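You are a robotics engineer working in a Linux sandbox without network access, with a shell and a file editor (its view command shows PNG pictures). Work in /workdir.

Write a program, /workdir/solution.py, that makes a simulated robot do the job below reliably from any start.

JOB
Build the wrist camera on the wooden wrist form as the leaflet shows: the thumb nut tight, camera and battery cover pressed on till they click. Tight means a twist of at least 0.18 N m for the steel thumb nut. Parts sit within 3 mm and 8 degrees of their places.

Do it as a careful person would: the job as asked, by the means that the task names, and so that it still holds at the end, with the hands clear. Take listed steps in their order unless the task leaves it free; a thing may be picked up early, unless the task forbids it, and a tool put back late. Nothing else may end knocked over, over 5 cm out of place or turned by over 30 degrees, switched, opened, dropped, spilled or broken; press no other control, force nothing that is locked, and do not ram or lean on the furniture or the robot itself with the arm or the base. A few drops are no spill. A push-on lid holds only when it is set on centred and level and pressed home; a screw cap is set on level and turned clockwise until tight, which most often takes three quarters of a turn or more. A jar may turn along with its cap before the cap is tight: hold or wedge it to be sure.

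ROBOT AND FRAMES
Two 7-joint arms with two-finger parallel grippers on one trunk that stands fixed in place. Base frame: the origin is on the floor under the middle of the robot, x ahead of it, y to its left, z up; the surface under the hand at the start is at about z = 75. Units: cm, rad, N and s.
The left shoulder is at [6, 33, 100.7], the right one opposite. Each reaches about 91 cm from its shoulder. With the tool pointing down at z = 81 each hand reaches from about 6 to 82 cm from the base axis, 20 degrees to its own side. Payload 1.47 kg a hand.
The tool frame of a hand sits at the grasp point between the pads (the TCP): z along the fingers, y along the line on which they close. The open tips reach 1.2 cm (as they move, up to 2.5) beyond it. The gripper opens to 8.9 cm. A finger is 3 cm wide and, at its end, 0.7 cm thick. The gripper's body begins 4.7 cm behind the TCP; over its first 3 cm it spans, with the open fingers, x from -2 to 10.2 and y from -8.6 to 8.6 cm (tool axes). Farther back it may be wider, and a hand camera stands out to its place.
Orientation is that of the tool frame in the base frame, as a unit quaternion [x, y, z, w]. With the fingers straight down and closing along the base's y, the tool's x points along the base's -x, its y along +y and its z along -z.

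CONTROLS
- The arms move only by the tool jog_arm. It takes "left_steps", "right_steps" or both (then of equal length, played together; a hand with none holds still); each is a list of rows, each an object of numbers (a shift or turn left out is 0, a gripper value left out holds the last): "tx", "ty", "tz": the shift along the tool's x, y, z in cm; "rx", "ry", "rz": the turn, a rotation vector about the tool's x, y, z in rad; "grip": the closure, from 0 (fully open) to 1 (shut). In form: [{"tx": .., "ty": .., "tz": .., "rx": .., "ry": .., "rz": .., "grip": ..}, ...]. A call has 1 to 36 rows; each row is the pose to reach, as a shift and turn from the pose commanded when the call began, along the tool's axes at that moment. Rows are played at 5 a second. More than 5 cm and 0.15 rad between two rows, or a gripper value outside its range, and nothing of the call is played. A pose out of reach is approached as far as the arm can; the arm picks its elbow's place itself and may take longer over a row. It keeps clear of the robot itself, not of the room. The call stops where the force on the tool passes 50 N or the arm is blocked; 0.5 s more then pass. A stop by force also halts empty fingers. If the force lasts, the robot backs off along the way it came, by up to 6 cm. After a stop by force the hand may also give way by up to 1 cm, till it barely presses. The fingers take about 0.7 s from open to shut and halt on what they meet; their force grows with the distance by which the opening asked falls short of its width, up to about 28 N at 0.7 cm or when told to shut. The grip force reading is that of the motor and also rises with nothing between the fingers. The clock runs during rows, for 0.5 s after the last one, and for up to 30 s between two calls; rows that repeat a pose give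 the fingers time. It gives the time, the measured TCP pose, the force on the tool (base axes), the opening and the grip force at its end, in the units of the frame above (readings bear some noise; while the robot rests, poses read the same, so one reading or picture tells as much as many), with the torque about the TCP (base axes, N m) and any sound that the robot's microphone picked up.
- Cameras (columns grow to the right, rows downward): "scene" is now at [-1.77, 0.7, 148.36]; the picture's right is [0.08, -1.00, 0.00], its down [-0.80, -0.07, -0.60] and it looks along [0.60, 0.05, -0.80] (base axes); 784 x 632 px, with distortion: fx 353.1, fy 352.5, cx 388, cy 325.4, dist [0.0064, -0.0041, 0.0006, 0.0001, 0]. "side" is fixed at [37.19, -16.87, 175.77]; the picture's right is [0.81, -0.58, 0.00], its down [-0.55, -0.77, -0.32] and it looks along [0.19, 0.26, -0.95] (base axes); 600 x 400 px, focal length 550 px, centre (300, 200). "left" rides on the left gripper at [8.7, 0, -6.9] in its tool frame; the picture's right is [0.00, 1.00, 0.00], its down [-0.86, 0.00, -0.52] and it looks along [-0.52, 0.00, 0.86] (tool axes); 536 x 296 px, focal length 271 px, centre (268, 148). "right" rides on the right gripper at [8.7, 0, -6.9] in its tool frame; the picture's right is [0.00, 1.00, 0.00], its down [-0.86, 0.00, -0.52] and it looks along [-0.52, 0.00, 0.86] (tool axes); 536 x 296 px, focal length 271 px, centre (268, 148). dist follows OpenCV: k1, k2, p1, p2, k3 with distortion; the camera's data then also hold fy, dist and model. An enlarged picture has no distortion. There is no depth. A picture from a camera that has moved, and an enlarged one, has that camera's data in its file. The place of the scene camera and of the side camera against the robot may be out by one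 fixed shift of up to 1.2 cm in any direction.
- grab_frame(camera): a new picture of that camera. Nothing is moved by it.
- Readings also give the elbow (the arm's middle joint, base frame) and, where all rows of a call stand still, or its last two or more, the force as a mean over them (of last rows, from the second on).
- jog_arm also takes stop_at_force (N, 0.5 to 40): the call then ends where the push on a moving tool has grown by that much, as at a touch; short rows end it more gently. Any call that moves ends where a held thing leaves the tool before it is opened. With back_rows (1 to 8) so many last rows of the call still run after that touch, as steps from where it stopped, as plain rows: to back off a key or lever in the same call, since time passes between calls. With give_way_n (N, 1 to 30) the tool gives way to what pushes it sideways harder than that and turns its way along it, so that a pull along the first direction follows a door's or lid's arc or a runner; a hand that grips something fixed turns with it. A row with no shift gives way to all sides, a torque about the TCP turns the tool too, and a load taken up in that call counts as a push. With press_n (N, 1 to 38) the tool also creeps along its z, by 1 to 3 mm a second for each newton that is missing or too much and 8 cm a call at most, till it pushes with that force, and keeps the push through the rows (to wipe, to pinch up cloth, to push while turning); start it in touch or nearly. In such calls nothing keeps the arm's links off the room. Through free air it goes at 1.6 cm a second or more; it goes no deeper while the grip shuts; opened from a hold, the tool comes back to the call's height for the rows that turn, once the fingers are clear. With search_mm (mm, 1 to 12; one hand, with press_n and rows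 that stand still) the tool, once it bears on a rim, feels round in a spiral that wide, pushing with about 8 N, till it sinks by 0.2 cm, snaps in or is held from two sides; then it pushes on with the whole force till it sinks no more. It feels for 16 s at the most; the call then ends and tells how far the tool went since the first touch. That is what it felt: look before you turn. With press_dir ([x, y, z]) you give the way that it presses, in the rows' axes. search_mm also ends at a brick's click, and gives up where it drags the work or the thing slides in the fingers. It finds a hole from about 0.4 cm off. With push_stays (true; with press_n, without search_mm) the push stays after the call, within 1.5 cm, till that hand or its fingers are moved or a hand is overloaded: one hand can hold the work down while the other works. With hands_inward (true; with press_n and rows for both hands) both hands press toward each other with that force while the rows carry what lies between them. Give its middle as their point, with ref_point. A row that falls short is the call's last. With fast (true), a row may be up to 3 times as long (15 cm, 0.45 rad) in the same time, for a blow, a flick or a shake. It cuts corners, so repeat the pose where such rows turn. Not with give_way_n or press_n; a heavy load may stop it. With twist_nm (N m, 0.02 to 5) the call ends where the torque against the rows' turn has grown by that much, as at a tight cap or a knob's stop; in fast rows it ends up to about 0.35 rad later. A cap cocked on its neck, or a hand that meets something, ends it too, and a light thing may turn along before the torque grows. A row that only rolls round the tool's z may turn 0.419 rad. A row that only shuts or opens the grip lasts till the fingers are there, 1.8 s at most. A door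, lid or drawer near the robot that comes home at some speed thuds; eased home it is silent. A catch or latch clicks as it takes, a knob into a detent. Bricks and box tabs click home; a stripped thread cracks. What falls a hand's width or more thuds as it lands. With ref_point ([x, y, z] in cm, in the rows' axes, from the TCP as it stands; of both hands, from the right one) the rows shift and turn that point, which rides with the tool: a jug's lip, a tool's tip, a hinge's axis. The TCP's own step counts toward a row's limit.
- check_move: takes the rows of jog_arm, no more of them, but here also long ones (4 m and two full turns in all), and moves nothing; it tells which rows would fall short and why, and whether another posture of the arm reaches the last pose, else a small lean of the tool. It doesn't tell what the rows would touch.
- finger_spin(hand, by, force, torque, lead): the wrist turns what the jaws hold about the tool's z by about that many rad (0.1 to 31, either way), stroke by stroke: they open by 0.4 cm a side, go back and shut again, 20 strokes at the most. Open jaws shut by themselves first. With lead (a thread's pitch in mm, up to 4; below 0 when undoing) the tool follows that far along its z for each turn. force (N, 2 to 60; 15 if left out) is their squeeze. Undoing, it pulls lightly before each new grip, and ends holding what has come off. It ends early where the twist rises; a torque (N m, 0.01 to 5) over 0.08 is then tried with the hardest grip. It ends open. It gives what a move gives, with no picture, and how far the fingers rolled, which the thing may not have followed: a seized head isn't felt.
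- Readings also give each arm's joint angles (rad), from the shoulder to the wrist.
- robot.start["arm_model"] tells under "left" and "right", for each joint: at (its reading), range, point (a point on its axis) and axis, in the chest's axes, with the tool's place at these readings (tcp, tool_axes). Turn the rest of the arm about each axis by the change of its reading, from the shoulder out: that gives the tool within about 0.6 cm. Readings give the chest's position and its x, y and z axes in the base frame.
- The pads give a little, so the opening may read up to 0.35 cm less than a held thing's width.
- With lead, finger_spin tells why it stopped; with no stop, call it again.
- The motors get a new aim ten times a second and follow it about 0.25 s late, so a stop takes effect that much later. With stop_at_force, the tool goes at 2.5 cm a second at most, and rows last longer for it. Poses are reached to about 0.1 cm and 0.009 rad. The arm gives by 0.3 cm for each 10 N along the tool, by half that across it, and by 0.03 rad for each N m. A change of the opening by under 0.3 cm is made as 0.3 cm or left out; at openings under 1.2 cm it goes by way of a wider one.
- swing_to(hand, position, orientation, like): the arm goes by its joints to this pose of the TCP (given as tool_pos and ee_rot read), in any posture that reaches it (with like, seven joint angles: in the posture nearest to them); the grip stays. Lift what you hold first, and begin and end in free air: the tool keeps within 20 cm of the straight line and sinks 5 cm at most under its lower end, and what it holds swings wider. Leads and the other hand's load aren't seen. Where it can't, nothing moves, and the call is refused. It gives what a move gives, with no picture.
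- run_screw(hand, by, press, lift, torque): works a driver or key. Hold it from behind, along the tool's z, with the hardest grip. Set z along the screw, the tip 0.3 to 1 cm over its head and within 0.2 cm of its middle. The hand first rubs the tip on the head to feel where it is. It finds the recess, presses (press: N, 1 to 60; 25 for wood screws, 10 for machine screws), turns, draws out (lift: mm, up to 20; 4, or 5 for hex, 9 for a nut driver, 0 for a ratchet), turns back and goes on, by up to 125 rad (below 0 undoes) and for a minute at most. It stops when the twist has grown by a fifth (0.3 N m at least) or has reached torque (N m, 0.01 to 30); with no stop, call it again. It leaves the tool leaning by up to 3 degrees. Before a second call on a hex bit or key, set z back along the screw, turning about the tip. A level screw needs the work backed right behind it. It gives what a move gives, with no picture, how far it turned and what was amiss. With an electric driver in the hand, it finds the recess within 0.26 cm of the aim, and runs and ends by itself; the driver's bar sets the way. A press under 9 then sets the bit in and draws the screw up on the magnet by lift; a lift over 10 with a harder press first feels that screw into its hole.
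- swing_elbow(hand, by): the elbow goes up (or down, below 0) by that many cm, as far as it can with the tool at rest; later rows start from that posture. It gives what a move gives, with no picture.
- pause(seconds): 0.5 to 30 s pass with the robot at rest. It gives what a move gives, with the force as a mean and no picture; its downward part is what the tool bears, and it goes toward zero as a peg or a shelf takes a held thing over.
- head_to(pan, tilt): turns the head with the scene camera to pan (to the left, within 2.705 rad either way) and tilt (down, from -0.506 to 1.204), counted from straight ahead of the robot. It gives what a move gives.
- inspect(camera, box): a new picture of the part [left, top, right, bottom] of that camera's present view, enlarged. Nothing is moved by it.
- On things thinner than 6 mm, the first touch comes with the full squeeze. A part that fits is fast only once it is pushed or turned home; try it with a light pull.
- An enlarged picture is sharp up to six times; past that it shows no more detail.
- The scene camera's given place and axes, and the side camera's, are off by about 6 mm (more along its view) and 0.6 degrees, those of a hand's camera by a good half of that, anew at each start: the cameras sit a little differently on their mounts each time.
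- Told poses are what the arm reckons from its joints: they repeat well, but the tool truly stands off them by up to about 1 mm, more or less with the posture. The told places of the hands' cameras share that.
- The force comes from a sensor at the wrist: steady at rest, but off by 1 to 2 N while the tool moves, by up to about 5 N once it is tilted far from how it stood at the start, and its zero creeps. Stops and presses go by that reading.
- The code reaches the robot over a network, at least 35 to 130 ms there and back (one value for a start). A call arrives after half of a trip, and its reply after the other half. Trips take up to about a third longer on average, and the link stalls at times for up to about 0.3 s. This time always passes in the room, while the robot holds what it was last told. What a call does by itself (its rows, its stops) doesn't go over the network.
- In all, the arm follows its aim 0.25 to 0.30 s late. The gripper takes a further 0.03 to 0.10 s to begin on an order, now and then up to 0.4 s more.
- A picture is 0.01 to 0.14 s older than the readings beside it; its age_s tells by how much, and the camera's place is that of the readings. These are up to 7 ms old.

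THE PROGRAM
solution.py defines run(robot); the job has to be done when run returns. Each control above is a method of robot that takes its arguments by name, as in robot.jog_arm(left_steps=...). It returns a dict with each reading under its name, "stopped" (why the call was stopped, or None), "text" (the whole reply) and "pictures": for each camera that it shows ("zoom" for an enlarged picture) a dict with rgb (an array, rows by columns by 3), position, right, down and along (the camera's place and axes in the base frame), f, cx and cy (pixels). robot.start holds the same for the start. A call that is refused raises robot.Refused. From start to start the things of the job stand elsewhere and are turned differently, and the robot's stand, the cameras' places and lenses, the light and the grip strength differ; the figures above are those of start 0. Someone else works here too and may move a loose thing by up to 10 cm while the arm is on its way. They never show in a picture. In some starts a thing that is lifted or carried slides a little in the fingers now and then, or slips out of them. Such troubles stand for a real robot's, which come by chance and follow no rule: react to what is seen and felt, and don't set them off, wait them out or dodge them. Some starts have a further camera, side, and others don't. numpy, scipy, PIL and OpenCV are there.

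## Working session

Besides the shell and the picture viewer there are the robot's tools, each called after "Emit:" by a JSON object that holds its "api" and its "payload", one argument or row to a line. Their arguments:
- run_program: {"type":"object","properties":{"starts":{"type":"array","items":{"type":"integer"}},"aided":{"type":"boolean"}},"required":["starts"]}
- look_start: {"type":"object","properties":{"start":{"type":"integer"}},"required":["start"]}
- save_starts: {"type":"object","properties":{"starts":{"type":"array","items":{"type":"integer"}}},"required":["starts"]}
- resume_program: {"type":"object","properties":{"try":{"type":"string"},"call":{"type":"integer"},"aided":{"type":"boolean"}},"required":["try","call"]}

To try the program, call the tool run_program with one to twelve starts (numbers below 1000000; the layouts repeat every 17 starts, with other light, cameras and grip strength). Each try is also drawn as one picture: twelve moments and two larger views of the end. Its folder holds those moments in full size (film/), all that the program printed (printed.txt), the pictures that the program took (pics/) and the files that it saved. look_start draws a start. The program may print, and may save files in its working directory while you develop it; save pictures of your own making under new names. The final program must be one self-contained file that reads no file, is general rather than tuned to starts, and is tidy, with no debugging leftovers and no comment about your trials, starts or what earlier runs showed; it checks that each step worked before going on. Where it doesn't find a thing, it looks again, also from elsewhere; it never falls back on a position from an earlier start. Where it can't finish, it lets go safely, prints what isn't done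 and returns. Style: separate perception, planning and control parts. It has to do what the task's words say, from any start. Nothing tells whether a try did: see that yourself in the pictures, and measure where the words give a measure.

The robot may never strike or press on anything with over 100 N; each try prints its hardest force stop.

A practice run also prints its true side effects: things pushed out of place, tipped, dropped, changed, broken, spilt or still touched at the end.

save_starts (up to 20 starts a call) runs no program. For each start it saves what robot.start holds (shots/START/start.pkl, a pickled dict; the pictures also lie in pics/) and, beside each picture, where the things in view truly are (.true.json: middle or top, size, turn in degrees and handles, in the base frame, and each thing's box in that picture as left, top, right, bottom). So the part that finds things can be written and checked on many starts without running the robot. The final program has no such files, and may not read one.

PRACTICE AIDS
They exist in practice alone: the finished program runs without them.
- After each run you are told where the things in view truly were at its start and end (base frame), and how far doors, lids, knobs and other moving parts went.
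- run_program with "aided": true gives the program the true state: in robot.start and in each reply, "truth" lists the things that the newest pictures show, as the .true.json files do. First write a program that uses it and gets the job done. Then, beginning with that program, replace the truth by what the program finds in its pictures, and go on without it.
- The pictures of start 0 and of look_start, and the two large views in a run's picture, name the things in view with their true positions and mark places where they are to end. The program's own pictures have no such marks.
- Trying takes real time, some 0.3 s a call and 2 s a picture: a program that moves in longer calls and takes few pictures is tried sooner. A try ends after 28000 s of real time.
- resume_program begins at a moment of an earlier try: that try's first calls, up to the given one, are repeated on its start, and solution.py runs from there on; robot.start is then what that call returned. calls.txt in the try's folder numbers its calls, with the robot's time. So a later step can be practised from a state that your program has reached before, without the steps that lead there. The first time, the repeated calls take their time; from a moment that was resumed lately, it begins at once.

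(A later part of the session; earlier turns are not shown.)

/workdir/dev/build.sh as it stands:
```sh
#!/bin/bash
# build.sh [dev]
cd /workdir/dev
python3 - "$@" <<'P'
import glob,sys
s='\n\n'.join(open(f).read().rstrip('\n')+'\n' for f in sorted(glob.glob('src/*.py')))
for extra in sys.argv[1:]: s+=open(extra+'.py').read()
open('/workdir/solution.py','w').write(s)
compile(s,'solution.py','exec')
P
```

```bash
cd /workdir/dev; n=$(grep -n "screwed" ../runs/038_start59/log.txt | head -1 | cut -d: -f1); sed -n "$((n-32)),$((n))p" ../runs/038_start59/log.txt | cut -c1-220
```

```text
[ 321  502.3]    jog_arm left 1 {} -> [63.42, 12.0, 87.9] w 3.94 F [0.5, -0.2, 0.0] M [0.03, 0.07, 0.02] q [-0.14  0.66  0.65  1.52 -0.42  1.11 -2.34] [] 
[ 322  503.5]    jog_arm left 3 {} -> [63.41, 12.0, 87.76] w 3.94 F [0.4, -0.4, -0.1] M [0.08, 0.05, 0.03] q [-0.13  0.66  0.64  1.51 -0.42  1.12 -2.34] [] 
[ 323  505.7]    jog_arm left 8 {} -> [63.41, 12.05, 87.83] w 3.94 F [0.5, -0.2, 0.1] M [0.04, 0.09, 0.03] q [ 0.18  0.56  0.21  1.54 -0.13  1.04 -0.11] [] 
[ 324  506.7]    jog_arm left 1 {} -> [63.39, 12.01, 87.83] w 2.81 F [-0.1, -0.7, 0.2] M [0.06, 0.04, 0.03] q [ 0.18  0.56  0.21  1.54 -0.13  1.04 -0.11] [] 
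[ 325  508.9]    jog_arm left 8 {'twist_nm': 0.08} -> [63.41, 12.01, 87.78] w 2.81 F [2.1, -0.8, 2.0] M [-0.03, -0.02, 0.05] q [-0.15  0.66  0.66  1.52 -0.43  1.11 -2.34] [] 
[ 326  509.9]    jog_arm left 1 {} -> [63.39, 12.01, 87.74] w 4.02 F [0.3, -0.5, 0.1] M [0.07, 0.03, 0.03] q [-0.14  0.66  0.66  1.51 -0.43  1.12 -2.34] [] 
[ 327  511.1]    jog_arm left 3 {} -> [63.38, 12.01, 87.72] w 4.02 F [0.2, -0.3, 0.1] M [0.05, 0.03, 0.03] q [-0.14  0.66  0.66  1.51 -0.43  1.12 -2.34] [] 
[ 328  513.3]    jog_arm left 8 {} -> [63.43, 12.01, 87.78] w 4.02 F [0.2, 0.0, 0.0] M [0.0, 0.02, 0.02] q [ 0.18  0.57  0.22  1.54 -0.13  1.05 -0.1 ] [] 
[ 329  514.3]    jog_arm left 1 {} -> [63.42, 11.99, 87.78] w 2.77 F [0.2, -0.5, 0.5] M [0.04, 0.04, 0.03] q [ 0.18  0.57  0.22  1.54 -0.14  1.05 -0.1 ] [] 
[ 330  516.5]    jog_arm left 8 {'twist_nm': 0.08} -> [63.43, 11.96, 87.74] w 2.73 F [0.6, -0.7, 0.1] M [0.01, 0.03, 0.03] q [-0.15  0.66  0.67  1.52 -0.44  1.11 -2.34] [] 
[ 331  517.5]    jog_arm left 1 {} -> [63.42, 11.96, 87.74] w 3.98 F [0.0, -0.1, 0.3] M [0.01, 0.0, 0.03] q [-0.15  0.66  0.67  1.52 -0.44  1.12 -2.33] [] 
[ 332  518.7]    jog_arm left 3 {} -> [63.42, 11.96, 87.73] w 3.98 F [0.3, -0.2, 0.1] M [0.03, 0.04, 0.03] q [-0.15  0.66  0.67  1.52 -0.44  1.12 -2.33] [] 
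[ 333  520.9]    jog_arm left 8 {} -> [63.41, 12.09, 87.78] w 3.98 F [0.3, -0.8, 0.3] M [0.12, 0.04, 0.03] q [ 0.17  0.57  0.23  1.53 -0.14  1.06 -0.1 ] [] 
[ 334  521.9]    jog_arm left 1 {} -> [63.39, 12.05, 87.78] w 2.77 F [-0.3, -0.7, 0.7] M [0.06, 0.0, 0.04] q [ 0.17  0.57  0.23  1.53 -0.14  1.06 -0.11] [] 
[ 335  523.8]    jog_arm left 8 {'twist_nm': 0.08} -> [63.42, 11.97, 87.73] w 2.77 F [0.5, -1.3, 1.0] M [0.01, 0.03, 0.0] q [-0.05  0.62  0.52  1.53 -0.34  1.08 -1.67] ['stopped in row 7 (left hand): the torque grew by t
[ 336  524.8]    jog_arm left 1 {} -> [63.46, 12.05, 87.73] w 3.98 F [0.4, -0.2, 0.2] M [0.04, 0.05, 0.04] q [-0.05  0.62  0.52  1.53 -0.34  1.08 -1.67] [] 
[ 337  526.0]    jog_arm left 3 {} -> [63.47, 12.04, 87.74] w 3.98 F [0.2, -0.2, 0.1] M [0.03, 0.04, 0.02] q [-0.05  0.62  0.52  1.52 -0.33  1.09 -1.68] [] 
[ 338  527.8]    jog_arm left 6 {} -> [63.42, 11.93, 87.69] w 3.98 F [0.3, 0.0, 0.4] M [0.02, 0.05, 0.02] q [ 0.18  0.57  0.22  1.53 -0.13  1.06 -0.11] [] 
[ 339  528.8]    jog_arm left 1 {} -> [63.34, 11.97, 87.68] w 2.73 F [0.2, 0.2, 0.1] M [0.04, 0.04, 0.03] q [ 0.18  0.57  0.22  1.53 -0.13  1.06 -0.11] [] 
[ 340  529.6]    jog_arm left 1 {} -> [63.36, 12.0, 87.68] w 2.73 F [0.6, 0.8, 0.2] M [0.05, 0.06, 0.14] q [ 0.18  0.57  0.22  1.53 -0.14  1.06 -0.15] [] 
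[ 341  530.4]    jog_arm left 1 {} -> [63.36, 12.0, 87.68] w 2.73 F [0.4, 0.6, 0.3] M [0.04, 0.02, 0.12] q [ 0.17  0.57  0.23  1.53 -0.14  1.06 -0.2 ] [] 
[ 342  531.2]    jog_arm left 1 {} -> [63.37, 12.0, 87.68] w 2.73 F [0.3, 0.7, 0.5] M [0.07, 0.04, 0.18] q [ 0.16  0.57  0.24  1.53 -0.15  1.06 -0.24] [] 
[ 343  532.0]    jog_arm left 1 {} -> [63.38, 11.99, 87.68] w 2.73 F [0.2, 0.7, 0.2] M [0.06, 0.02, 0.18] q [ 0.16  0.57  0.25  1.53 -0.16  1.06 -0.29] [] 
[ 344  532.8]    jog_arm left 1 {} -> [63.39, 11.99, 87.68] w 2.73 F [0.0, 1.3, 0.3] M [0.08, 0.06, 0.2] q [ 0.15  0.58  0.26  1.53 -0.16  1.06 -0.34] [] 
[ 345  533.6]    jog_arm left 1 {} -> [63.39, 12.0, 87.69] w 2.73 F [0.3, 0.4, 0.5] M [0.08, 0.01, 0.21] q [ 0.14  0.58  0.26  1.53 -0.17  1.06 -0.38] [] 
[ 346  534.4]    jog_arm left 1 {} -> [63.4, 12.0, 87.69] w 2.69 F [0.4, 0.5, 0.1] M [0.04, 0.01, 0.26] q [ 0.14  0.58  0.27  1.53 -0.17  1.06 -0.43] [] 
[ 347  535.2]    jog_arm left 1 {} -> [63.4, 12.0, 87.69] w 2.73 F [0.5, -0.1, 0.1] M [0.07, 0.03, 0.26] q [ 0.13  0.58  0.28  1.53 -0.18  1.06 -0.48] [] 
[ 348  536.0]    jog_arm left 1 {} -> [63.4, 12.01, 87.68] w 2.73 F [0.3, -0.8, 0.2] M [0.1, 0.05, 0.29] q [ 0.13  0.58  0.29  1.53 -0.18  1.06 -0.52] [] 
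[ 349  536.8]    jog_arm left 1 {} -> [63.42, 11.99, 87.69] w 2.73 F [-0.2, 1.2, 0.3] M [0.07, 0.04, 0.32] q [ 0.12  0.58  0.3   1.52 -0.19  1.07 -0.57] [] 
[ 350  537.5]    jog_arm left 1 {} -> [63.42, 11.98, 87.69] w 2.73 F [0.4, 0.7, 0.4] M [0.06, 0.03, 0.34] q [ 0.11  0.58  0.31  1.52 -0.2   1.07 -0.61] [] 
[ 351  538.3]    jog_arm left 1 {} -> [63.42, 11.98, 87.69] w 2.73 F [0.5, 0.4, 0.3] M [0.05, 0.04, 0.12] q [ 0.12  0.58  0.31  1.52 -0.2   1.07 -0.61] [] 
[ 352  539.1]    jog_arm left 1 {} -> [63.41, 11.96, 87.68] w 2.73 F [0.2, -0.4, 0.3] M [0.07, 0.03, 0.01] q [ 0.12  0.58  0.3   1.52 -0.19  1.07 -0.6 ] [] 
[ 352  539.1] screwed  truth c[63.5, 12.0, 85.6] yaw76.0 tilt0 z[84.9, 86.4]  truth c[63.2, 8.2, 82.0] yaw-94.0 tilt0 z[81.2, 82.9]  truth c[63.5, 12.0, 81.6] yaw89.0 tilt0 z[77.2, 86.0]
```

```bash
cd /workdir/dev; ./build.sh; python3 lint.py; cp -r src src_v38; cp ../solution.py sol_039.py; wc ../solution.py; grep -n -i "truth\|open(\|pickle\|start [0-9]" ../solution.py
```

```text
never loaded: ['_', '__init__']
undefined: set()
2238 lines; longest 130 26 over 120
[]
  2237  12832 109377 ../solution.py
```

Emit:
{"api": "run_program", "payload": {
  "starts": [110,111,112,113,114,115,116,117,118,119,120,121]
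}}

```text
start 110: the program ran to its end; ended at 971 s after 542 calls; force stops 0; side effects: none; picture: runs/039_start110/film.png
truly, at the start (base frame, cm): wrist cuff middle [52.3, 10.2, 79.4], turned -97.0 degrees; camera bracket middle [66.0, 31.8, 75.8], turned -129.0 degrees; marker block middle [52.2, 37.6, 76.6], turned 101.0 degrees; camera battery middle [58.2, -8.9, 76.3], turned 37.0 degrees; steel thumb nut middle [65.8, 19.7, 75.7], turned -48.0 degrees; camera body middle [73.5, -1.6, 76.7], turned 80.0 degrees; battery cover middle [66.1, -19.6, 75.8], turned 3.0 degrees; charging box lid middle [67.5, -29.5, 76.7], turned 0.0 degrees
truly, at the end (base frame, cm): wrist cuff middle [63.4, 12.0, 81.6], turned 91.0 degrees; camera bracket middle [63.6, 8.2, 82.0], turned -89.0 degrees; marker block middle [63.5, 12.0, 83.3], turned 90.0 degrees; camera battery middle [63.6, 4.7, 84.6], turned -89.0 degrees; steel thumb nut middle [63.4, 12.0, 85.6], turned -72.0 degrees; camera body middle [63.3, 4.7, 83.4], turned -89.0 degrees; battery cover middle [63.6, 4.7, 85.7], turned -89.0 degrees; drive card middle [45.0, 67.3, 77.1], turned 0.0 degrees; cooler fan middle [33.5, 70.0, 75.6], turned -100.0 degrees; charging box middle [62.0, -52.0, 79.1], turned -90.0 degrees
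Setback: the camera body no longer lies where it did.
Setback: the camera body slipped out of the fingers.
Setback: the camera body slipped out of the fingers.
The wrist camera is built.

start 111: the program ran to its end; ended at 1100 s after 694 calls; force stops 0; side effects: none; picture: runs/039_start111/film.png
truly, at the start (base frame, cm): wrist cuff middle [44.7, 0.2, 79.4], turned -81.0 degrees; camera bracket middle [66.9, 20.4, 75.8], turned 142.0 degrees; marker block middle [33.4, 7.3, 76.6], turned -33.0 degrees; camera battery middle [35.9, -25.2, 76.3], turned 24.0 degrees; steel thumb nut middle [72.9, -5.4, 75.7], turned -61.0 degrees; camera body middle [57.9, -25.2, 76.7], turned -84.0 degrees; battery cover middle [49.9, -13.1, 75.8], turned -122.0 degrees; charging box lid middle [62.5, -39.5, 76.7], turned 0.0 degrees
truly, at the end (base frame, cm): wrist cuff middle [58.4, 2.0, 81.6], turned -89.0 degrees; camera bracket middle [58.5, -1.8, 82.0], turned -91.0 degrees; marker block middle [58.5, 2.0, 83.3], turned -90.0 degrees; camera battery middle [58.4, -5.2, 84.6], turned 90.0 degrees; steel thumb nut middle [58.4, 2.0, 85.6], turned -58.0 degrees; camera body middle [58.1, -5.2, 83.4], turned -91.0 degrees; battery cover middle [58.4, -5.2, 85.7], turned -91.0 degrees; drive card middle [40.0, 57.3, 77.1], turned 0.0 degrees; cooler fan middle [28.5, 60.0, 75.6], turned -100.0 degrees; memory stick middle [40.0, 60.9, 77.4], turned -90.0 degrees; card holder middle [40.0, 63.5, 76.0], turned -90.0 degrees; black thumb nut middle [50.0, 58.5, 75.7], turned 90.0 degrees; heat sink middle [28.5, 70.0, 76.0], turned -84.0 degrees; charging box lid middle [62.5, -39.5, 76.7], turned 0.0 degrees; black thumb nut middle [55.5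, 58.5, 75.7], turned 90.0 degrees
Setback: the wrist cuff has shifted in the fingers.
Setback: the camera bracket slipped out of the fingers.
Setback: the camera bracket slipped out of the fingers.
Setback: the marker block has shifted in the fingers.
Setback: the marker block no longer lies where it did.
Setback: the camera body slipped out of the fingers.
The wrist camera is built.

start 112: the program ran to its end; ended at 898 s after 580 calls; force stops 0; side effects: none; picture: runs/039_start112/film.png
truly, at the start (base frame, cm): wrist cuff middle [50.7, 8.2, 79.4], turned -102.0 degrees; camera bracket middle [70.7, 17.1, 75.8], turned 96.0 degrees; marker block middle [49.1, 21.4, 76.6], turned -50.0 degrees; camera battery middle [66.2, -24.7, 76.3], turned -61.0 degrees; steel thumb nut middle [49.6, -24.9, 75.7], turned -71.0 degrees; camera body middle [46.8, -4.1, 76.7], turned -139.0 degrees; battery cover middle [64.0, -13.6, 75.8], turned -149.0 degrees; charging box middle [57.0, -62.0, 79.1], turned -90.0 degrees
truly, at the end (base frame, cm): wrist cuff middle [58.4, 2.0, 81.6], turned 90.0 degrees; camera bracket middle [58.5, -1.8, 82.0], turned -90.0 degrees; marker block middle [58.5, 2.0, 83.3], turned 90.0 degrees; camera battery middle [58.5, -5.3, 84.6], turned -90.0 degrees; steel thumb nut middle [58.4, 2.0, 85.6], turned 168.0 degrees; camera body middle [58.1, -5.2, 83.4], turned -90.0 degrees; battery cover middle [58.5, -5.2, 85.7], turned -90.0 degrees; drive card middle [40.0, 57.3, 77.1], turned 0.0 degrees; cooler fan middle [28.5, 60.0, 75.6], turned -100.0 degrees; memory stick middle [40.0, 60.9, 77.4], turned -90.0 degrees; card holder middle [40.0, 63.5, 76.0], turned -90.0 degrees; black thumb nut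 middle [50.0, 58.5, 75.7], turned 90.0 degrees; heat sink middle [28.5, 70.0, 76.0], turned -84.0 degrees; charging box lid middle [62.5, -39.5, 76.7], turned 0.0 degrees
Setback: the wrist cuff has shifted in the fingers.
Setback: the marker block slipped out of the fingers.
Setback: the thumb nut no longer lies where it did.
The wrist camera is built.

start 113: the program ran to its end; ended at 949 s after 587 calls; force stops 0; side effects: none; picture: runs/039_start113/film.png
truly, at the start (base frame, cm): wrist cuff middle [63.6, 8.8, 79.4], turned -12.0 degrees; camera bracket middle [68.7, 22.5, 75.8], turned 78.0 degrees; marker block middle [53.7, 21.4, 76.6], turned 110.0 degrees; camera battery middle [71.7, -16.9, 76.3], turned 176.0 degrees; steel thumb nut middle [46.8, -7.8, 75.7], turned -57.0 degrees; camera body middle [63.0, -14.6, 76.7], turned 136.0 degrees; battery cover middle [50.8, -20.0, 75.8], turned 156.0 degrees; charging box lid middle [62.5, -39.5, 76.7], turned 0.0 degrees
truly, at the end (base frame, cm): wrist cuff middle [58.4, 2.0, 81.6], turned 90.0 degrees; camera bracket middle [58.5, -1.8, 82.0], turned -90.0 degrees; marker block middle [58.5, 2.0, 83.3], turned -90.0 degrees; camera battery middle [58.5, -5.3, 84.6], turned 89.0 degrees; steel thumb nut middle [58.4, 2.0, 85.6], turned -143.0 degrees; camera body middle [58.1, -5.3, 83.4], turned -90.0 degrees; battery cover middle [58.5, -5.3, 85.7], turned 90.0 degrees; drive card middle [40.0, 57.3, 77.1], turned 0.0 degrees; cooler fan middle [28.5, 60.0, 75.6], turned -100.0 degrees; memory stick middle [40.0, 60.9, 77.4], turned -90.0 degrees; card holder middle [40.0, 63.5, 76.0], turned -90.0 degrees; black thumb nut middle [50.0, 58.5, 75.7], turned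 90.0 degrees; heat sink middle [28.5, 70.0, 76.0], turned -84.0 degrees; charging box lid middle [62.5, -39.5, 76.7], turned 0.0 degrees; black thumb nut middle [55.5, 58.5, 75.7], turned 90.0 degrees
Setback: the camera bracket slipped out of the fingers.
Setback: the marker block slipped out of the fingers.
Setback: the battery slipped out of the fingers.
The wrist camera is built.

start 114: the program ran to its end; ended at 664 s after 479 calls; force stops 0; side effects: none; picture: runs/039_start114/film.png
truly, at the start (base frame, cm): wrist cuff middle [69.1, -17.5, 79.4], turned -117.0 degrees; camera bracket middle [62.8, 10.6, 75.8], turned -89.0 degrees; marker block middle [53.6, 8.0, 76.6], turned -50.0 degrees; camera battery middle [40.5, -4.0, 76.3], turned 50.0 degrees; steel thumb nut middle [72.8, -0.1, 75.7], turned 129.0 degrees; camera body middle [43.7, -17.9, 76.7], turned -34.0 degrees; battery cover middle [57.3, -34.1, 75.8], turned -129.0 degrees
truly, at the end (base frame, cm): wrist cuff middle [58.4, -3.0, 81.6], turned -89.0 degrees; camera bracket middle [58.5, -6.8, 82.0], turned -90.0 degrees; marker block middle [58.5, -3.0, 83.3], turned 90.0 degrees; camera battery middle [58.5, -10.3, 84.6], turned 90.0 degrees; steel thumb nut middle [58.4, -3.0, 85.6], turned 130.0 degrees; camera body middle [58.2, -10.2, 83.4], turned -90.0 degrees; battery cover middle [58.5, -10.2, 85.7], turned 90.0 degrees; drive card middle [40.0, 52.3, 77.1], turned 0.0 degrees; cooler fan middle [28.5, 55.0, 75.6], turned -100.0 degrees; memory stick middle [40.0, 55.9, 77.4], turned -90.0 degrees; card holder middle [40.0, 58.5, 76.0], turned -90.0 degrees; black thumb nut middle [50.0, 53.5, 75.7], turned 90.0 degrees; heat sink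 middle [28.5, 65.0, 76.0], turned -84.0 degrees; black thumb nut middle [55.5, 53.5, 75.7], turned 90.0 degrees; charging box lid middle [62.5, -44.5, 76.7], turned 0.0 degrees
The wrist camera is built.

start 115: the program ran to its end; ended at 607 s after 429 calls; force stops 0; side effects: none; picture: runs/039_start115/film.png
truly, at the start (base frame, cm): wrist cuff middle [68.3, 11.1, 79.4], turned 160.0 degrees; camera bracket middle [75.6, 33.9, 75.8], turned 112.0 degrees; marker block middle [42.8, 18.6, 76.6], turned -109.0 degrees; camera battery middle [56.4, 24.0, 76.3], turned -51.0 degrees; steel thumb nut middle [56.8, -4.4, 75.7], turned 76.0 degrees; camera body middle [44.0, -1.2, 76.7], turned -179.0 degrees; battery cover middle [51.6, -16.4, 75.8], turned 123.0 degrees
truly, at the end (base frame, cm): wrist cuff middle [58.4, 12.0, 81.6], turned -89.0 degrees; camera bracket middle [58.5, 8.2, 82.0], turned -90.0 degrees; marker block middle [58.5, 12.0, 83.3], turned -90.0 degrees; camera battery middle [58.4, 4.8, 84.6], turned -91.0 degrees; steel thumb nut middle [58.4, 12.0, 85.6], turned 19.0 degrees; camera body middle [58.1, 4.8, 83.4], turned -91.0 degrees; battery cover middle [58.4, 4.8, 85.7], turned 89.0 degrees; charging box middle [57.0, -52.0, 79.1], turned -90.0 degrees; drive card middle [40.0, 67.3, 77.1], turned 0.0 degrees; cooler fan middle [28.5, 70.0, 75.6], turned -100.0 degrees; memory stick middle [40.0, 70.9, 77.4], turned -90.0 degrees; charging box lid middle [62.5, -29.5, 76.7], turned 0.0 degrees
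The wrist camera is built.

start 116: the program ran to its end; ended at 653 s after 447 calls; force stops 0; side effects: none; picture: runs/039_start116/film.png
truly, at the start (base frame, cm): wrist cuff middle [44.7, 13.8, 79.4], turned -145.0 degrees; camera bracket middle [64.0, 18.4, 75.8], turned 80.0 degrees; marker block middle [52.2, 21.6, 76.6], turned -92.0 degrees; camera battery middle [50.2, -9.8, 76.3], turned 4.0 degrees; steel thumb nut middle [70.4, -23.6, 75.7], turned 50.0 degrees; camera body middle [70.8, -8.2, 76.7], turned 31.0 degrees; battery cover middle [56.4, -18.2, 75.8], turned -55.0 degrees; charging box lid middle [62.5, -39.5, 76.7], turned 0.0 degrees
truly, at the end (base frame, cm): wrist cuff middle [58.4, 2.0, 81.6], turned -89.0 degrees; camera bracket middle [58.4, -1.8, 82.0], turned -89.0 degrees; marker block middle [58.5, 2.0, 83.3], turned -89.0 degrees; camera battery middle [58.5, -5.3, 84.6], turned -90.0 degrees; steel thumb nut middle [58.4, 2.0, 85.6], turned -128.0 degrees; camera body middle [58.1, -5.2, 83.4], turned -89.0 degrees; battery cover middle [58.5, -5.2, 85.7], turned 90.0 degrees; drive card middle [40.0, 57.3, 77.1], turned 0.0 degrees; cooler fan middle [28.5, 60.0, 75.6], turned -100.0 degrees; memory stick middle [40.0, 60.9, 77.4], turned -90.0 degrees; card holder middle [40.0, 63.5, 76.0], turned -90.0 degrees; black thumb nut middle [50.0, 58.5, 75.7], turned 90.0 degrees; heat sink middle [28.5, 70.0, 76.0], turned -84.0 degrees; charging box lid middle [62.5, -39.5, 76.7], turned 0.0 degrees; black thumb nut middle [55.5, 58.5, 75.7], turned 90.0 degrees
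The wrist camera is built.

start 117: the program ran to its end; ended at 784 s after 532 calls; force stops 0; side effects: none; picture: runs/039_start117/film.png
truly, at the start (base frame, cm): wrist cuff middle [44.2, -4.8, 79.4], turned -109.0 degrees; camera bracket middle [65.2, 27.1, 75.8], turned -5.0 degrees; marker block middle [60.6, 15.9, 76.6], turned 161.0 degrees; camera battery middle [74.7, -25.2, 76.3], turned -28.0 degrees; steel thumb nut middle [45.5, 17.7, 75.7], turned 76.0 degrees; camera body middle [68.7, -6.3, 76.7], turned -166.0 degrees; battery cover middle [59.7, -19.4, 75.8], turned -171.0 degrees
truly, at the end (base frame, cm): wrist cuff middle [58.5, 2.0, 81.6], turned -91.0 degrees; camera bracket middle [58.4, -1.7, 82.0], turned -91.0 degrees; marker block middle [58.5, 2.1, 83.3], turned 89.0 degrees; camera battery middle [58.3, -5.2, 84.6], turned 89.0 degrees; steel thumb nut middle [58.5, 2.0, 85.6], turned 52.0 degrees; camera body middle [58.0, -5.1, 83.4], turned -91.0 degrees; battery cover middle [58.3, -5.1, 85.7], turned -91.0 degrees; drive card middle [40.0, 57.3, 77.1], turned 0.0 degrees; cooler fan middle [28.5, 60.0, 75.6], turned -100.0 degrees; memory stick middle [40.0, 60.9, 77.4], turned -90.0 degrees; card holder middle [40.0, 63.5, 76.0], turned -90.0 degrees; black thumb nut middle [50.0, 58.5, 75.7], turned 90.0 degrees; heat sink middle [28.5, 70.0, 76.0], turned -84.0 degrees; charging box lid middle [62.5, -39.5, 76.7], turned 0.0 degrees; black thumb nut middle [55.5, 58.5, 75.7], turned 90.0 degrees
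Setback: the thumb nut slipped out of the fingers.
Setback: the battery slipped out of the fingers.
The wrist camera is built.

start 118: the program ran to its end; ended at 902 s after 556 calls; force stops 0; side effects: none; picture: runs/039_start118/film.png
truly, at the start (base frame, cm): wrist cuff middle [73.8, -2.6, 79.4], turned 126.0 degrees; camera bracket middle [62.3, 23.0, 75.8], turned 178.0 degrees; marker block middle [48.0, 7.1, 76.6], turned 139.0 degrees; camera battery middle [40.7, -33.4, 76.3], turned -28.0 degrees; steel thumb nut middle [72.8, -10.1, 75.7], turned -158.0 degrees; camera body middle [62.6, -21.9, 76.7], turned 21.0 degrees; battery cover middle [53.3, -22.9, 75.8], turned -127.0 degrees
truly, at the end (base frame, cm): wrist cuff middle [63.5, -3.0, 81.6], turned 89.0 degrees; camera bracket middle [63.5, -6.7, 82.0], turned -90.0 degrees; marker block middle [63.5, -3.0, 83.3], turned -91.0 degrees; steel thumb nut middle [63.5, -3.0, 85.6], turned -37.0 degrees; camera body middle [63.2, -10.2, 83.4], turned -90.0 degrees; battery cover middle [63.5, -10.2, 85.7], turned 90.0 degrees; cooler fan middle [33.5, 55.0, 75.6], turned -100.0 degrees; drive card middle [45.0, 52.3, 77.1], turned 0.0 degrees; memory stick middle [45.0, 55.9, 77.4], turned -90.0 degrees; card holder middle [45.0, 58.5, 76.0], turned -90.0 degrees; heat sink middle [33.5, 65.0, 76.0], turned -84.0 degrees; black thumb nut middle [55.0, 53.5, 75.7], turned 90.0 degrees; black thumb nut middle [60.5, 53.5, 75.7], turned 90.0 degrees
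Setback: the wrist cuff slipped out of the fingers.
The wrist camera is built.

start 119: the program ran to its end; ended at 690 s after 457 calls; force stops 0; side effects: none; picture: runs/039_start119/film.png
truly, at the start (base frame, cm): wrist cuff middle [48.8, 1.7, 79.4], turned -91.0 degrees; camera bracket middle [43.7, 13.6, 75.8], turned 172.0 degrees; marker block middle [53.5, 31.6, 76.6], turned 98.0 degrees; camera battery middle [48.0, -6.7, 76.3], turned -105.0 degrees; steel thumb nut middle [69.3, -9.6, 75.7], turned -105.0 degrees; camera body middle [65.1, 14.2, 76.7], turned 159.0 degrees; battery cover middle [65.5, -28.0, 75.8], turned 135.0 degrees; charging box lid middle [62.5, -39.5, 76.7], turned 0.0 degrees
truly, at the end (base frame, cm): wrist cuff middle [58.5, 2.0, 81.6], turned -91.0 degrees; camera bracket middle [58.5, -1.8, 82.0], turned -90.0 degrees; marker block middle [58.5, 2.0, 83.3], turned 90.0 degrees; camera battery middle [58.6, -5.2, 84.6], turned 90.0 degrees; steel thumb nut middle [58.5, 2.0, 85.6], turned 111.0 degrees; camera body middle [58.2, -5.2, 83.4], turned -90.0 degrees; battery cover middle [58.5, -5.2, 85.7], turned -90.0 degrees; drive card middle [40.0, 57.3, 77.1], turned 0.0 degrees; cooler fan middle [28.5, 60.0, 75.6], turned -100.0 degrees; memory stick middle [40.0, 60.9, 77.4], turned -90.0 degrees; card holder middle [40.0, 63.5, 76.0], turned -90.0 degrees; black thumb nut middle [50.0, 58.5, 75.7], turned 90.0 degrees; heat sink middle [28.5, 70.0, 76.0], turned -84.0 degrees; charging box lid middle [62.5, -39.5, 76.7], turned 0.0 degrees; black thumb nut middle [55.5, 58.5, 75.7], turned 90.0 degrees
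The wrist camera is built.

start 120: the program ran to its end; ended at 608 s after 422 calls; force stops 0; side effects: none; picture: runs/039_start120/film.png
truly, at the start (base frame, cm): wrist cuff middle [40.0, 14.6, 79.4], turned -58.0 degrees; camera bracket middle [67.2, 31.0, 75.8], turned -96.0 degrees; marker block middle [50.3, 29.0, 76.6], turned -104.0 degrees; camera battery middle [65.0, 9.5, 76.3], turned 51.0 degrees; steel thumb nut middle [61.4, -15.4, 75.7], turned 74.0 degrees; camera body middle [39.9, -18.2, 76.7], turned -122.0 degrees; battery cover middle [50.8, -11.9, 75.8], turned -140.0 degrees; drive card middle [40.0, 57.3, 77.1], turned 0.0 degrees; black thumb nut middle [50.0, 58.5, 75.7], turned 90.0 degrees; black thumb nut middle [55.5, 58.5, 75.7], turned 90.0 degrees; memory stick middle [40.0, 60.9, 77.4], turned -90.0 degrees; card holder middle [40.0, 63.5, 76.0], turned -90.0 degrees
truly, at the end (base frame, cm): wrist cuff middle [58.4, 2.0, 81.6], turned -90.0 degrees; camera bracket middle [58.5, -1.7, 82.0], turned -90.0 degrees; marker block middle [58.5, 2.1, 83.3], turned -90.0 degrees; camera battery middle [58.5, -5.1, 84.6], turned 89.0 degrees; steel thumb nut middle [58.4, 2.0, 85.6], turned -74.0 degrees; camera body middle [58.1, -5.1, 83.4], turned -91.0 degrees; battery cover middle [58.5, -5.1, 85.7], turned 89.0 degrees; drive card middle [40.0, 57.3, 77.1], turned 0.0 degrees; cooler fan middle [28.5, 60.0, 75.6], turned -100.0 degrees; memory stick middle [40.0, 60.9, 77.4], turned -90.0 degrees; card holder middle [40.0, 63.5, 76.0], turned -90.0 degrees; black thumb nut middle [50.0, 58.5, 75.7], turned 90.0 degrees; heat sink middle [28.5, 70.0, 76.0], turned -84.0 degrees; charging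 box lid middle [62.5, -39.5, 76.7], turned 0.0 degrees; black thumb nut middle [55.5, 58.5, 75.7], turned 90.0 degrees
The wrist camera is built.

start 121: the program ran to its end; ended at 1069 s after 655 calls; force stops 0; side effects: none; picture: runs/039_start121/film.png
truly, at the start (base frame, cm): wrist cuff middle [69.2, 22.0, 79.4], turned -29.0 degrees; camera bracket middle [74.5, 7.0, 75.8], turned -81.0 degrees; marker block middle [70.2, 37.5, 76.6], turned -148.0 degrees; camera battery middle [48.3, 19.7, 76.3], turned -65.0 degrees; steel thumb nut middle [51.3, -11.0, 75.7], turned -169.0 degrees; camera body middle [61.4, -8.4, 76.7], turned -118.0 degrees; battery cover middle [63.9, -23.9, 75.8], turned -44.0 degrees
truly, at the end (base frame, cm): wrist cuff middle [63.4, 7.0, 81.6], turned 90.0 degrees; camera bracket middle [63.5, 3.2, 82.0], turned -90.0 degrees; marker block middle [63.4, 6.9, 83.3], turned -90.0 degrees; camera battery middle [63.5, -0.2, 84.6], turned 90.0 degrees; steel thumb nut middle [63.4, 7.0, 85.6], turned -163.0 degrees; camera body middle [63.1, -0.2, 83.4], turned -90.0 degrees; battery cover middle [63.5, -0.2, 85.7], turned -90.0 degrees; drive card middle [45.0, 62.3, 77.1], turned 0.0 degrees; cooler fan middle [33.5, 65.0, 75.6], turned -100.0 degrees; memory stick middle [45.0, 65.9, 77.4], turned -90.0 degrees; card holder middle [45.0, 68.5, 76.0], turned -90.0 degrees
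Setback: the camera bracket slipped out of the fingers.
Setback: the camera bracket slipped out of the fingers.
Setback: the camera body slipped out of the fingers.
Setback: the camera body slipped out of the fingers.
The wrist camera is built.
```

View /workdir/runs/039_start118/film.png

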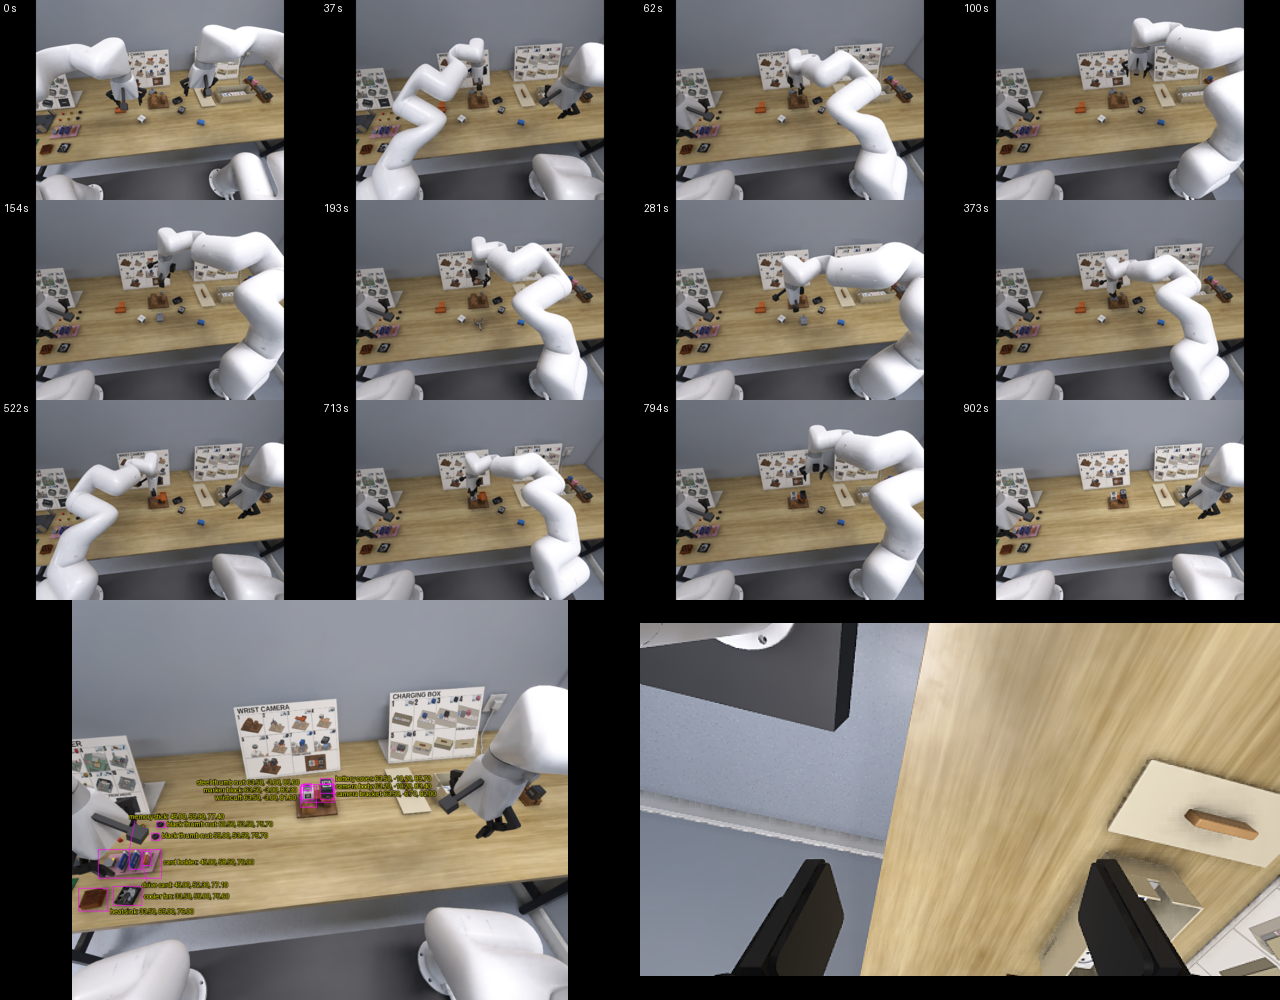

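```bash
cd /workdir/dev; ls ../runs/039_start118; tail -45 ../runs/039_start118/calls.txt | cut -c1-170; cat pm2.py
```

```text
calls.txt
film
film.png
pics
printed.txt
solution.py
512 833.4 s inspect
513 834.5 s jog_arm
514 836.1 s jog_arm
515 837.5 s jog_arm
516 837.7 s inspect
517 839.2 s jog_arm
518 839.3 s inspect
519 842.9 s jog_arm
520 845.4 s swing_to
521 847.1 s jog_arm
522 847.2 s inspect
523 848.7 s jog_arm
524 848.8 s inspect
525 850.2 s jog_arm
526 850.4 s inspect
527 854.2 s jog_arm
528 859.1 s swing_to
529 861.3 s jog_arm
530 861.4 s inspect
531 863.3 s jog_arm
532 863.4 s inspect
533 865.7 s jog_arm
534 867.2 s jog_arm
535 867.3 s inspect
536 867.5 s grab_frame
537 869.4 s jog_arm
538 874.0 s jog_arm
539 876.9 s jog_arm
540 877.0 s inspect
541 880.2 s jog_arm
542 880.3 s inspect
543 881.5 s jog_arm
544 881.6 s inspect
545 886.0 s jog_arm
546 886.1 s inspect
547 889.3 s jog_arm
548 891.1 s jog_arm
549 892.2 s jog_arm
550 893.8 s jog_arm
551 895.1 s jog_arm
552 895.2 s inspect
553 896.7 s jog_arm
554 896.8 s inspect
555 900.2 s jog_arm
556 902.3 s swing_to
import sys,glob,cv2,numpy as np,os
run=sys.argv[1]; ims=[]
calls=[l.split() for l in open(f'/workdir/runs/{run}/calls.txt') if l[0].isdigit()]
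pc=[int(c[0]) for c in calls if c[3] in('inspect','grab_frame')]
fs=sorted(f for f in glob.glob(f'/workdir/runs/{run}/pics/*.png') if not os.path.basename(f).startswith('000'))
fs.sort(key=lambda f:int(os.path.basename(f).split('_')[0]))
assert len(fs)==len(pc),(len(fs),len(pc))
for n in sys.argv[2:]:
    im=cv2.resize(cv2.imread(fs[pc.index(int(n))]),(428,236)); cv2.putText(im,n,(4,16),0,.6,(0,255,255),2); ims.append(im)
while len(ims)%3: ims.append(np.zeros_like(ims[0]))
cv2.imwrite('/workdir/pics/m1.png',np.vstack([np.hstack(ims[i:i+3]) for i in range(0,len(ims),3)]))
```

```bash
cd /workdir/dev; python3 pm2.py 039_start118 516 518 540 544 552 554
```

```text
(no output)
```

View /workdir/pics/m1.png

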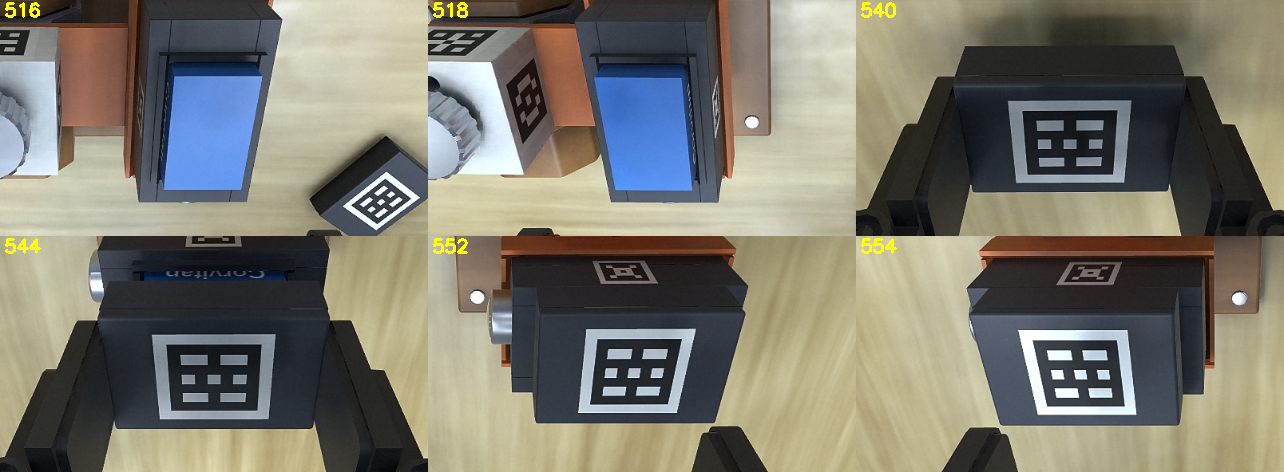

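```bash
cd /workdir/dev; cat mkx.py; echo ------; cat xw.py; echo -----; cat xgen.py | head -60; grep -n "def stroke" -A16 src/40_planning.py; grep -n "^NUT" -A8 src/20_models.py; grep -n "def downward" -A6 src/10_geometry.py
```

```text
# mkx.py RUN ncal nasm hand body.py : experiment with the state of a run
from dd import *
run,ncal,nasm,hand,body=sys.argv[1:6]
D=load(run); c=[d for d in D if d['kind']=='cal'][0 if hand=='left' else 1]['views'][0]; a=[d for d in D if d['kind']=='assembly' and d['n']==int(nasm)][0]
s=f"\nCORR=np.array({c['corr'].tolist()});TC=np.array({c['tc'].tolist()});HAND={hand!r}\nPOSES={ {k:v.tolist() for k,v in a['poses'].items()} }\n"+open(body).read()
open('xgen.py','w').write(s)
st=pickle.load(open(f'/workdir/shots/{int(run.split("start")[1])%17}/start.pkl','rb'))
open('xgen.py','a').write(f"\nMODEL={[st['arm_model'],st['chest axes'],st['chest position']]!r}\n")
------
def run(robot):
    BY={t.name:t for t in (FORM,*PARTS)}
    robot.start["pictures"]=robot.grab_frame(camera=HAND)["pictures"]
    robot.start["arm_model"]=MODEL[0]; robot.start["chest axes"]=MODEL[1]; robot.start["chest position"]=MODEL[2]
    job=Job(robot); arm=job.arms[HAND]; arm.camera.correction=CORR; arm.camera.table_colour=TC; arm.camera.calibrated=True
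    for a in job.arms.values(): a.parked=a is not arm
    sc=job.scene; sc.poses={BY[k]:np.array(v) for k,v in POSES.items()}; sc.fitted=list(PARTS[:4]); job.fastened=[NUT]; sc.table.bare[:]=1; sc.table.note_clutter()
    def show(tag):
        T={t['name']:t for t in robot.grab_frame(camera=HAND).get('truth') or []}
        print(tag,f"tool {np.degrees(tool_heading(arm.pose)):5.1f} M {arm.twist-arm.idle_twist:5.2f}",arm.reply[HAND+'_force'],[(T[k]['yaw'],T[k]['centre'][0]) if k in T else None for k in('wrist cuff','camera bracket','marker block','steel thumb nut')])
    t=job.planner.on_seat(BRACKET,sc.poses[BRACKET]); t.hand=HAND; job.grasp(arm,t); show('gripped')
    for i in range(8):
        arm.jog([turned_about(arm.pose,sc.poses[CUFF][:3,3],0.01*UP)]); show('turn')
    job.withdraw(arm); show('off')
    t=job.planner.on_seat(NUT,sc.poses[NUT]); t.hand=HAND; job.grasp(arm,t); show('nut')
    for i in range(9): arm.wring(.02,1,1); show('wring')
-----

CORR=np.array([[0.9999972198991531, -0.0023578631105136546, 2.599070849896483e-05, 0.2751682826617884], [0.002357879586721257, 0.9999970068264559, -0.0006532549141324202, 0.060396110396998846], [-2.445034504046893e-05, 0.0006533143809788938, 0.9999997862912271, 0.5858080399746433], [0.0, 0.0, 0.0, 1.0]]);TC=np.array([0.07810735702514648, -0.2337636947631836, 5.03384256362915]);HAND='left'
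POSES={'wrist form': [[0.9999999999723158, 6.241058554877838e-06, 2.9214461004594875e-06, 58.435174570961145], [-6.241060541676921e-06, 0.9999999999764899, 6.817886784050426e-07, 12.109105456087391], [-2.9214418453194544e-06, -6.818069113226351e-07, 0.9999999999956515, 74.9813117396009], [0.0, 0.0, 0.0, 1.0]], 'wrist cuff': [[0.03575734641431072, -0.9993464293053923, 0.005303413418739898, 58.40580058396355], [0.9993603598379862, 0.03575401217574976, -0.0007222099511001738, 12.07871541336189], [0.0005321196278958884, 0.005325845453913914, 0.9999856760110478, 77.13135802036221], [0.0, 0.0, 0.0, 1.0]], 'camera bracket': [[-0.02897137179390265, 0.9995661717775932, 0.005303549395256031, 58.39450996101581], [-0.9995800806726554, -0.028967948577933778, -0.0007211567261182332, 12.075235839664806], [-0.0005672109218170325, -0.005322215231982515, 0.9999856760499946, 81.13141803139207], [0.0, 0.0, 0.0, 1.0]], 'marker block': [[0.02606609838609424, -0.9996461481352209, 0.0053044146955206085, 58.373048668969446], [0.9996600553279142, 0.026062668245701005, -0.0007147692589922178, 12.076260837818804], [0.0005762691361117245, 0.005321242733821617, 0.9999856760464219, 81.63151331421145], [0.0, 0.0, 0.0, 1.0]], 'thumb nut': [[0.035558078286819145, -0.9993535386061034, 0.005303557855668927, 58.44706954044958], [0.9993674698062567, 0.03555474682715732, -0.0007211521923181149, 12.08397229020524], [0.0005321193384269357, 0.005325845981289161, 0.9999856760083929, 84.83124772613988], [0.0, 0.0, 0.0, 1.0]]}
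def run(robot):
    BY={t.name:t for t in (FORM,*PARTS)}
    robot.start["pictures"]=robot.grab_frame(camera=HAND)["pictures"]
    robot.start["arm_model"]=MODEL[0]; robot.start["chest axes"]=MODEL[1]; robot.start["chest position"]=MODEL[2]
    job=Job(robot); arm=job.arms[HAND]; arm.camera.correction=CORR; arm.camera.table_colour=TC; arm.camera.calibrated=True
    for a in job.arms.values(): a.parked=a is not arm
    sc=job.scene; sc.poses={BY[k]:np.array(v) for k,v in POSES.items()}; sc.fitted=list(PARTS[:4]); job.fastened=[NUT]; sc.table.bare[:]=1; sc.table.note_clutter()
    def show(tag):
        T={t['name']:t for t in robot.grab_frame(camera=HAND).get('truth') or []}
        print(tag,f"tool {np.degrees(tool_heading(arm.pose)):5.1f} M {arm.twist-arm.idle_twist:5.2f}",arm.reply[HAND+'_force'],[(T[k]['yaw'],T[k]['centre'][0]) if k in T else None for k in('wrist cuff','camera bracket','marker block','steel thumb nut')])
    t=job.planner.on_seat(BRACKET,sc.poses[BRACKET]); t.hand=HAND; job.grasp(arm,t); show('gripped')
    for i in range(8):
        arm.jog([turned_about(arm.pose,sc.poses[CUFF][:3,3],0.01*UP)]); show('turn')
    job.withdraw(arm); show('off')
    t=job.planner.on_seat(NUT,sc.poses[NUT]); t.hand=HAND; job.grasp(arm,t); show('nut')
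    for i in range(9): arm.wring(.02,1,1); show('wring')

MODEL=[{'left': {'at': [1.46939, -0.59568, -0.87354, 2.14902, -0.45082, 1.41965, -2.37819], 'range': [[-3.05433, 3.05433], [-2.02458, 2.05949], [-3.05433, 3.05433], [-0.05236, 3.15905], [-3.05433, 3.05433], [-1.65806, 3.10669], [-3.05433, 3.05433]], 'point': [[6.0, 33.0, 0.0], [6.0, 33.0, 0.0], [4.34, 49.35, 24.25], [8.62, 46.99, 26.15], [36.2, 25.31, 27.88], [36.2, 25.31, 27.88], [41.7, 20.07, 18.18]], 'axis': [[0.0, 0.0, -1.0], [0.9949, 0.1013, 0.0], [0.0568, -0.5582, -0.8278], [0.5745, 0.6964, -0.4301], [-0.7149, 0.6828, 0.1507], [0.6908, 0.723, 0.0007], [-0.0004, -0.0006, 1.0]], 'slides': [False, False, False, False, False, False, False], 'tcp': [41.7, 20.08, 3.2], 'tool_axes': [[-1.0, -0.0008, -0.0004], [-0.0008, 1.0, 0.0006], [0.0004, 0.0006, -1.0]]}, 'right': {'at': [0.78418, -0.14032, -0.26843, 1.93924, -0.03787, 1.33675, -2.61415], 'range': [[-3.05433, 3.05433], [-2.02458, 2.05949], [-3.05433, 3.05433], [-0.05236, 3.15905], [-3.05433, 3.05433], [-1.65806, 3.10669], [-3.05433, 3.05433]], 'point': [[6.0, -33.0, 0.0], [6.0, -33.0, 0.0], [3.1, -35.89, 29.01], [7.63, -33.34, 29.72], [38.13, -15.93, 29.35], [38.13, -15.93, 29.35], [44.7, -12.1, 19.66]], 'axis': [[0.0, 0.0, 1.0], [-0.7062, 0.708, 0.0], [-0.099, -0.0988, 0.9902], [-0.495, 0.8681, 0.0371], [0.8409, 0.4894, -0.2308], [-0.503, 0.8643, 0.0002], [0.0008, 0.0007, -1.0]], 'slides': [False, False, False, False, False, False, False], 'tcp': [44.72, -12.09, 4.68], 'tool_axes': [[-1.0, 0.0005, -0.0008], [0.0005, 1.0, 0.0007], [0.0008, 0.0007, -1.0]]}}, [[1.0, 0.0, 0.0], [0.0, 1.0, 0.0], [0.0, 0.0, 1.0]], [-0.01, 0.0, 100.71]]
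346:    def stroke(self, hand, grip):
347-        """The tool's pose on the seated nut from which it can best turn clockwise, and by what angle."""
348-        seat, options = self.scene.seat(NUT), [(np.inf, None, None)]
349-        height = grip.point[2] - grip.depth + tip_depth(grip.width)
350-        for angle, yaw in product((2.4, 1.6, 1.0), ANY_WAY):
351-            holds = [downward(0, 0, height, yaw - turn) for turn in np.linspace(0, angle, 7)]
352-            if abs(self.kinematics[hand].turn_between(seat @ holds[0], seat @ holds[-1]) + angle) < 0.1:
353-                cost = sum(self.effort(hand, NUT, grip, seat, hold, NUT.entry) for hold in holds)
354-                options.append((cost + 100 / angle, seat @ holds[0], angle))
355-        cost, start, angle = cheapest_first(options)[0]
356-        if cost == np.inf:
357-            raise Setback("the hand has no room to turn the nut")
358-        return start, angle
359-
360-    def low_way(self, hand, start, end, points):
361-        """As much of the way to the end as the points (in the tool frame) can go without rising: over bare table."""
362-        kinematics = self.kinematics[hand]
427:NUT = Thing("thumb nut", nut_shape(), 0.0, greyish(-1.0, 1.0), (0, 0, 1.5, 1.1),
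428-            (Grip((0, 0, 1.0), 0.7, 2.76, 0.6, ALL_ROUND),),
429-            lies(UPRIGHT, 0, 0.6) + lies(ALL_ROUND, 1, 0.28) + lies(UPSIDE_DOWN, 2, 0.6),
430-            CUFF, shift(z=7.7), 1.1, 0.62)
431-BODY = Thing("camera body", body_shape(), FULL_TURN, greyish(-3.0, -0.35), (0, 0, 2.5, 2.0),
432-             (Grip((0, 0, 2.2), 0.6, 4.0, 0.6, ALONG_X), Grip((0, -0.335, 1.5), 0.7, 7.65, 0.6, ALONG_Y, False),
433-              Grip((0, 0, 1.75), 0.6, 3.5, 0.6, ALONG_Z, False)),
434-             lies(UPRIGHT, 0, 0.35) + lies(ALONG_X + ALONG_Y[:1], 1, 0.2) + lies(ALONG_Y[1:], 1) + lies(UPSIDE_DOWN, 2, 0.3),
435-             BRACKET, shift(7.195, 0, 0.5), 1.2, 0.12, turns_about((0, 0, 0), UP, [np.pi]), (LENS,))
50:def downward(x, y, z, yaw):
51-    """A tool pose with the fingers straight down; at yaw 0 its camera looks away from the robot."""
52-    return upright(x, y, z, yaw) @ frame(np.diag([-1.0, 1.0, -1.0]))
53-
54-
55-def leaning(angle):
56-    """A tool's turn about the line on which it closes; above 0 its camera goes up."""
```

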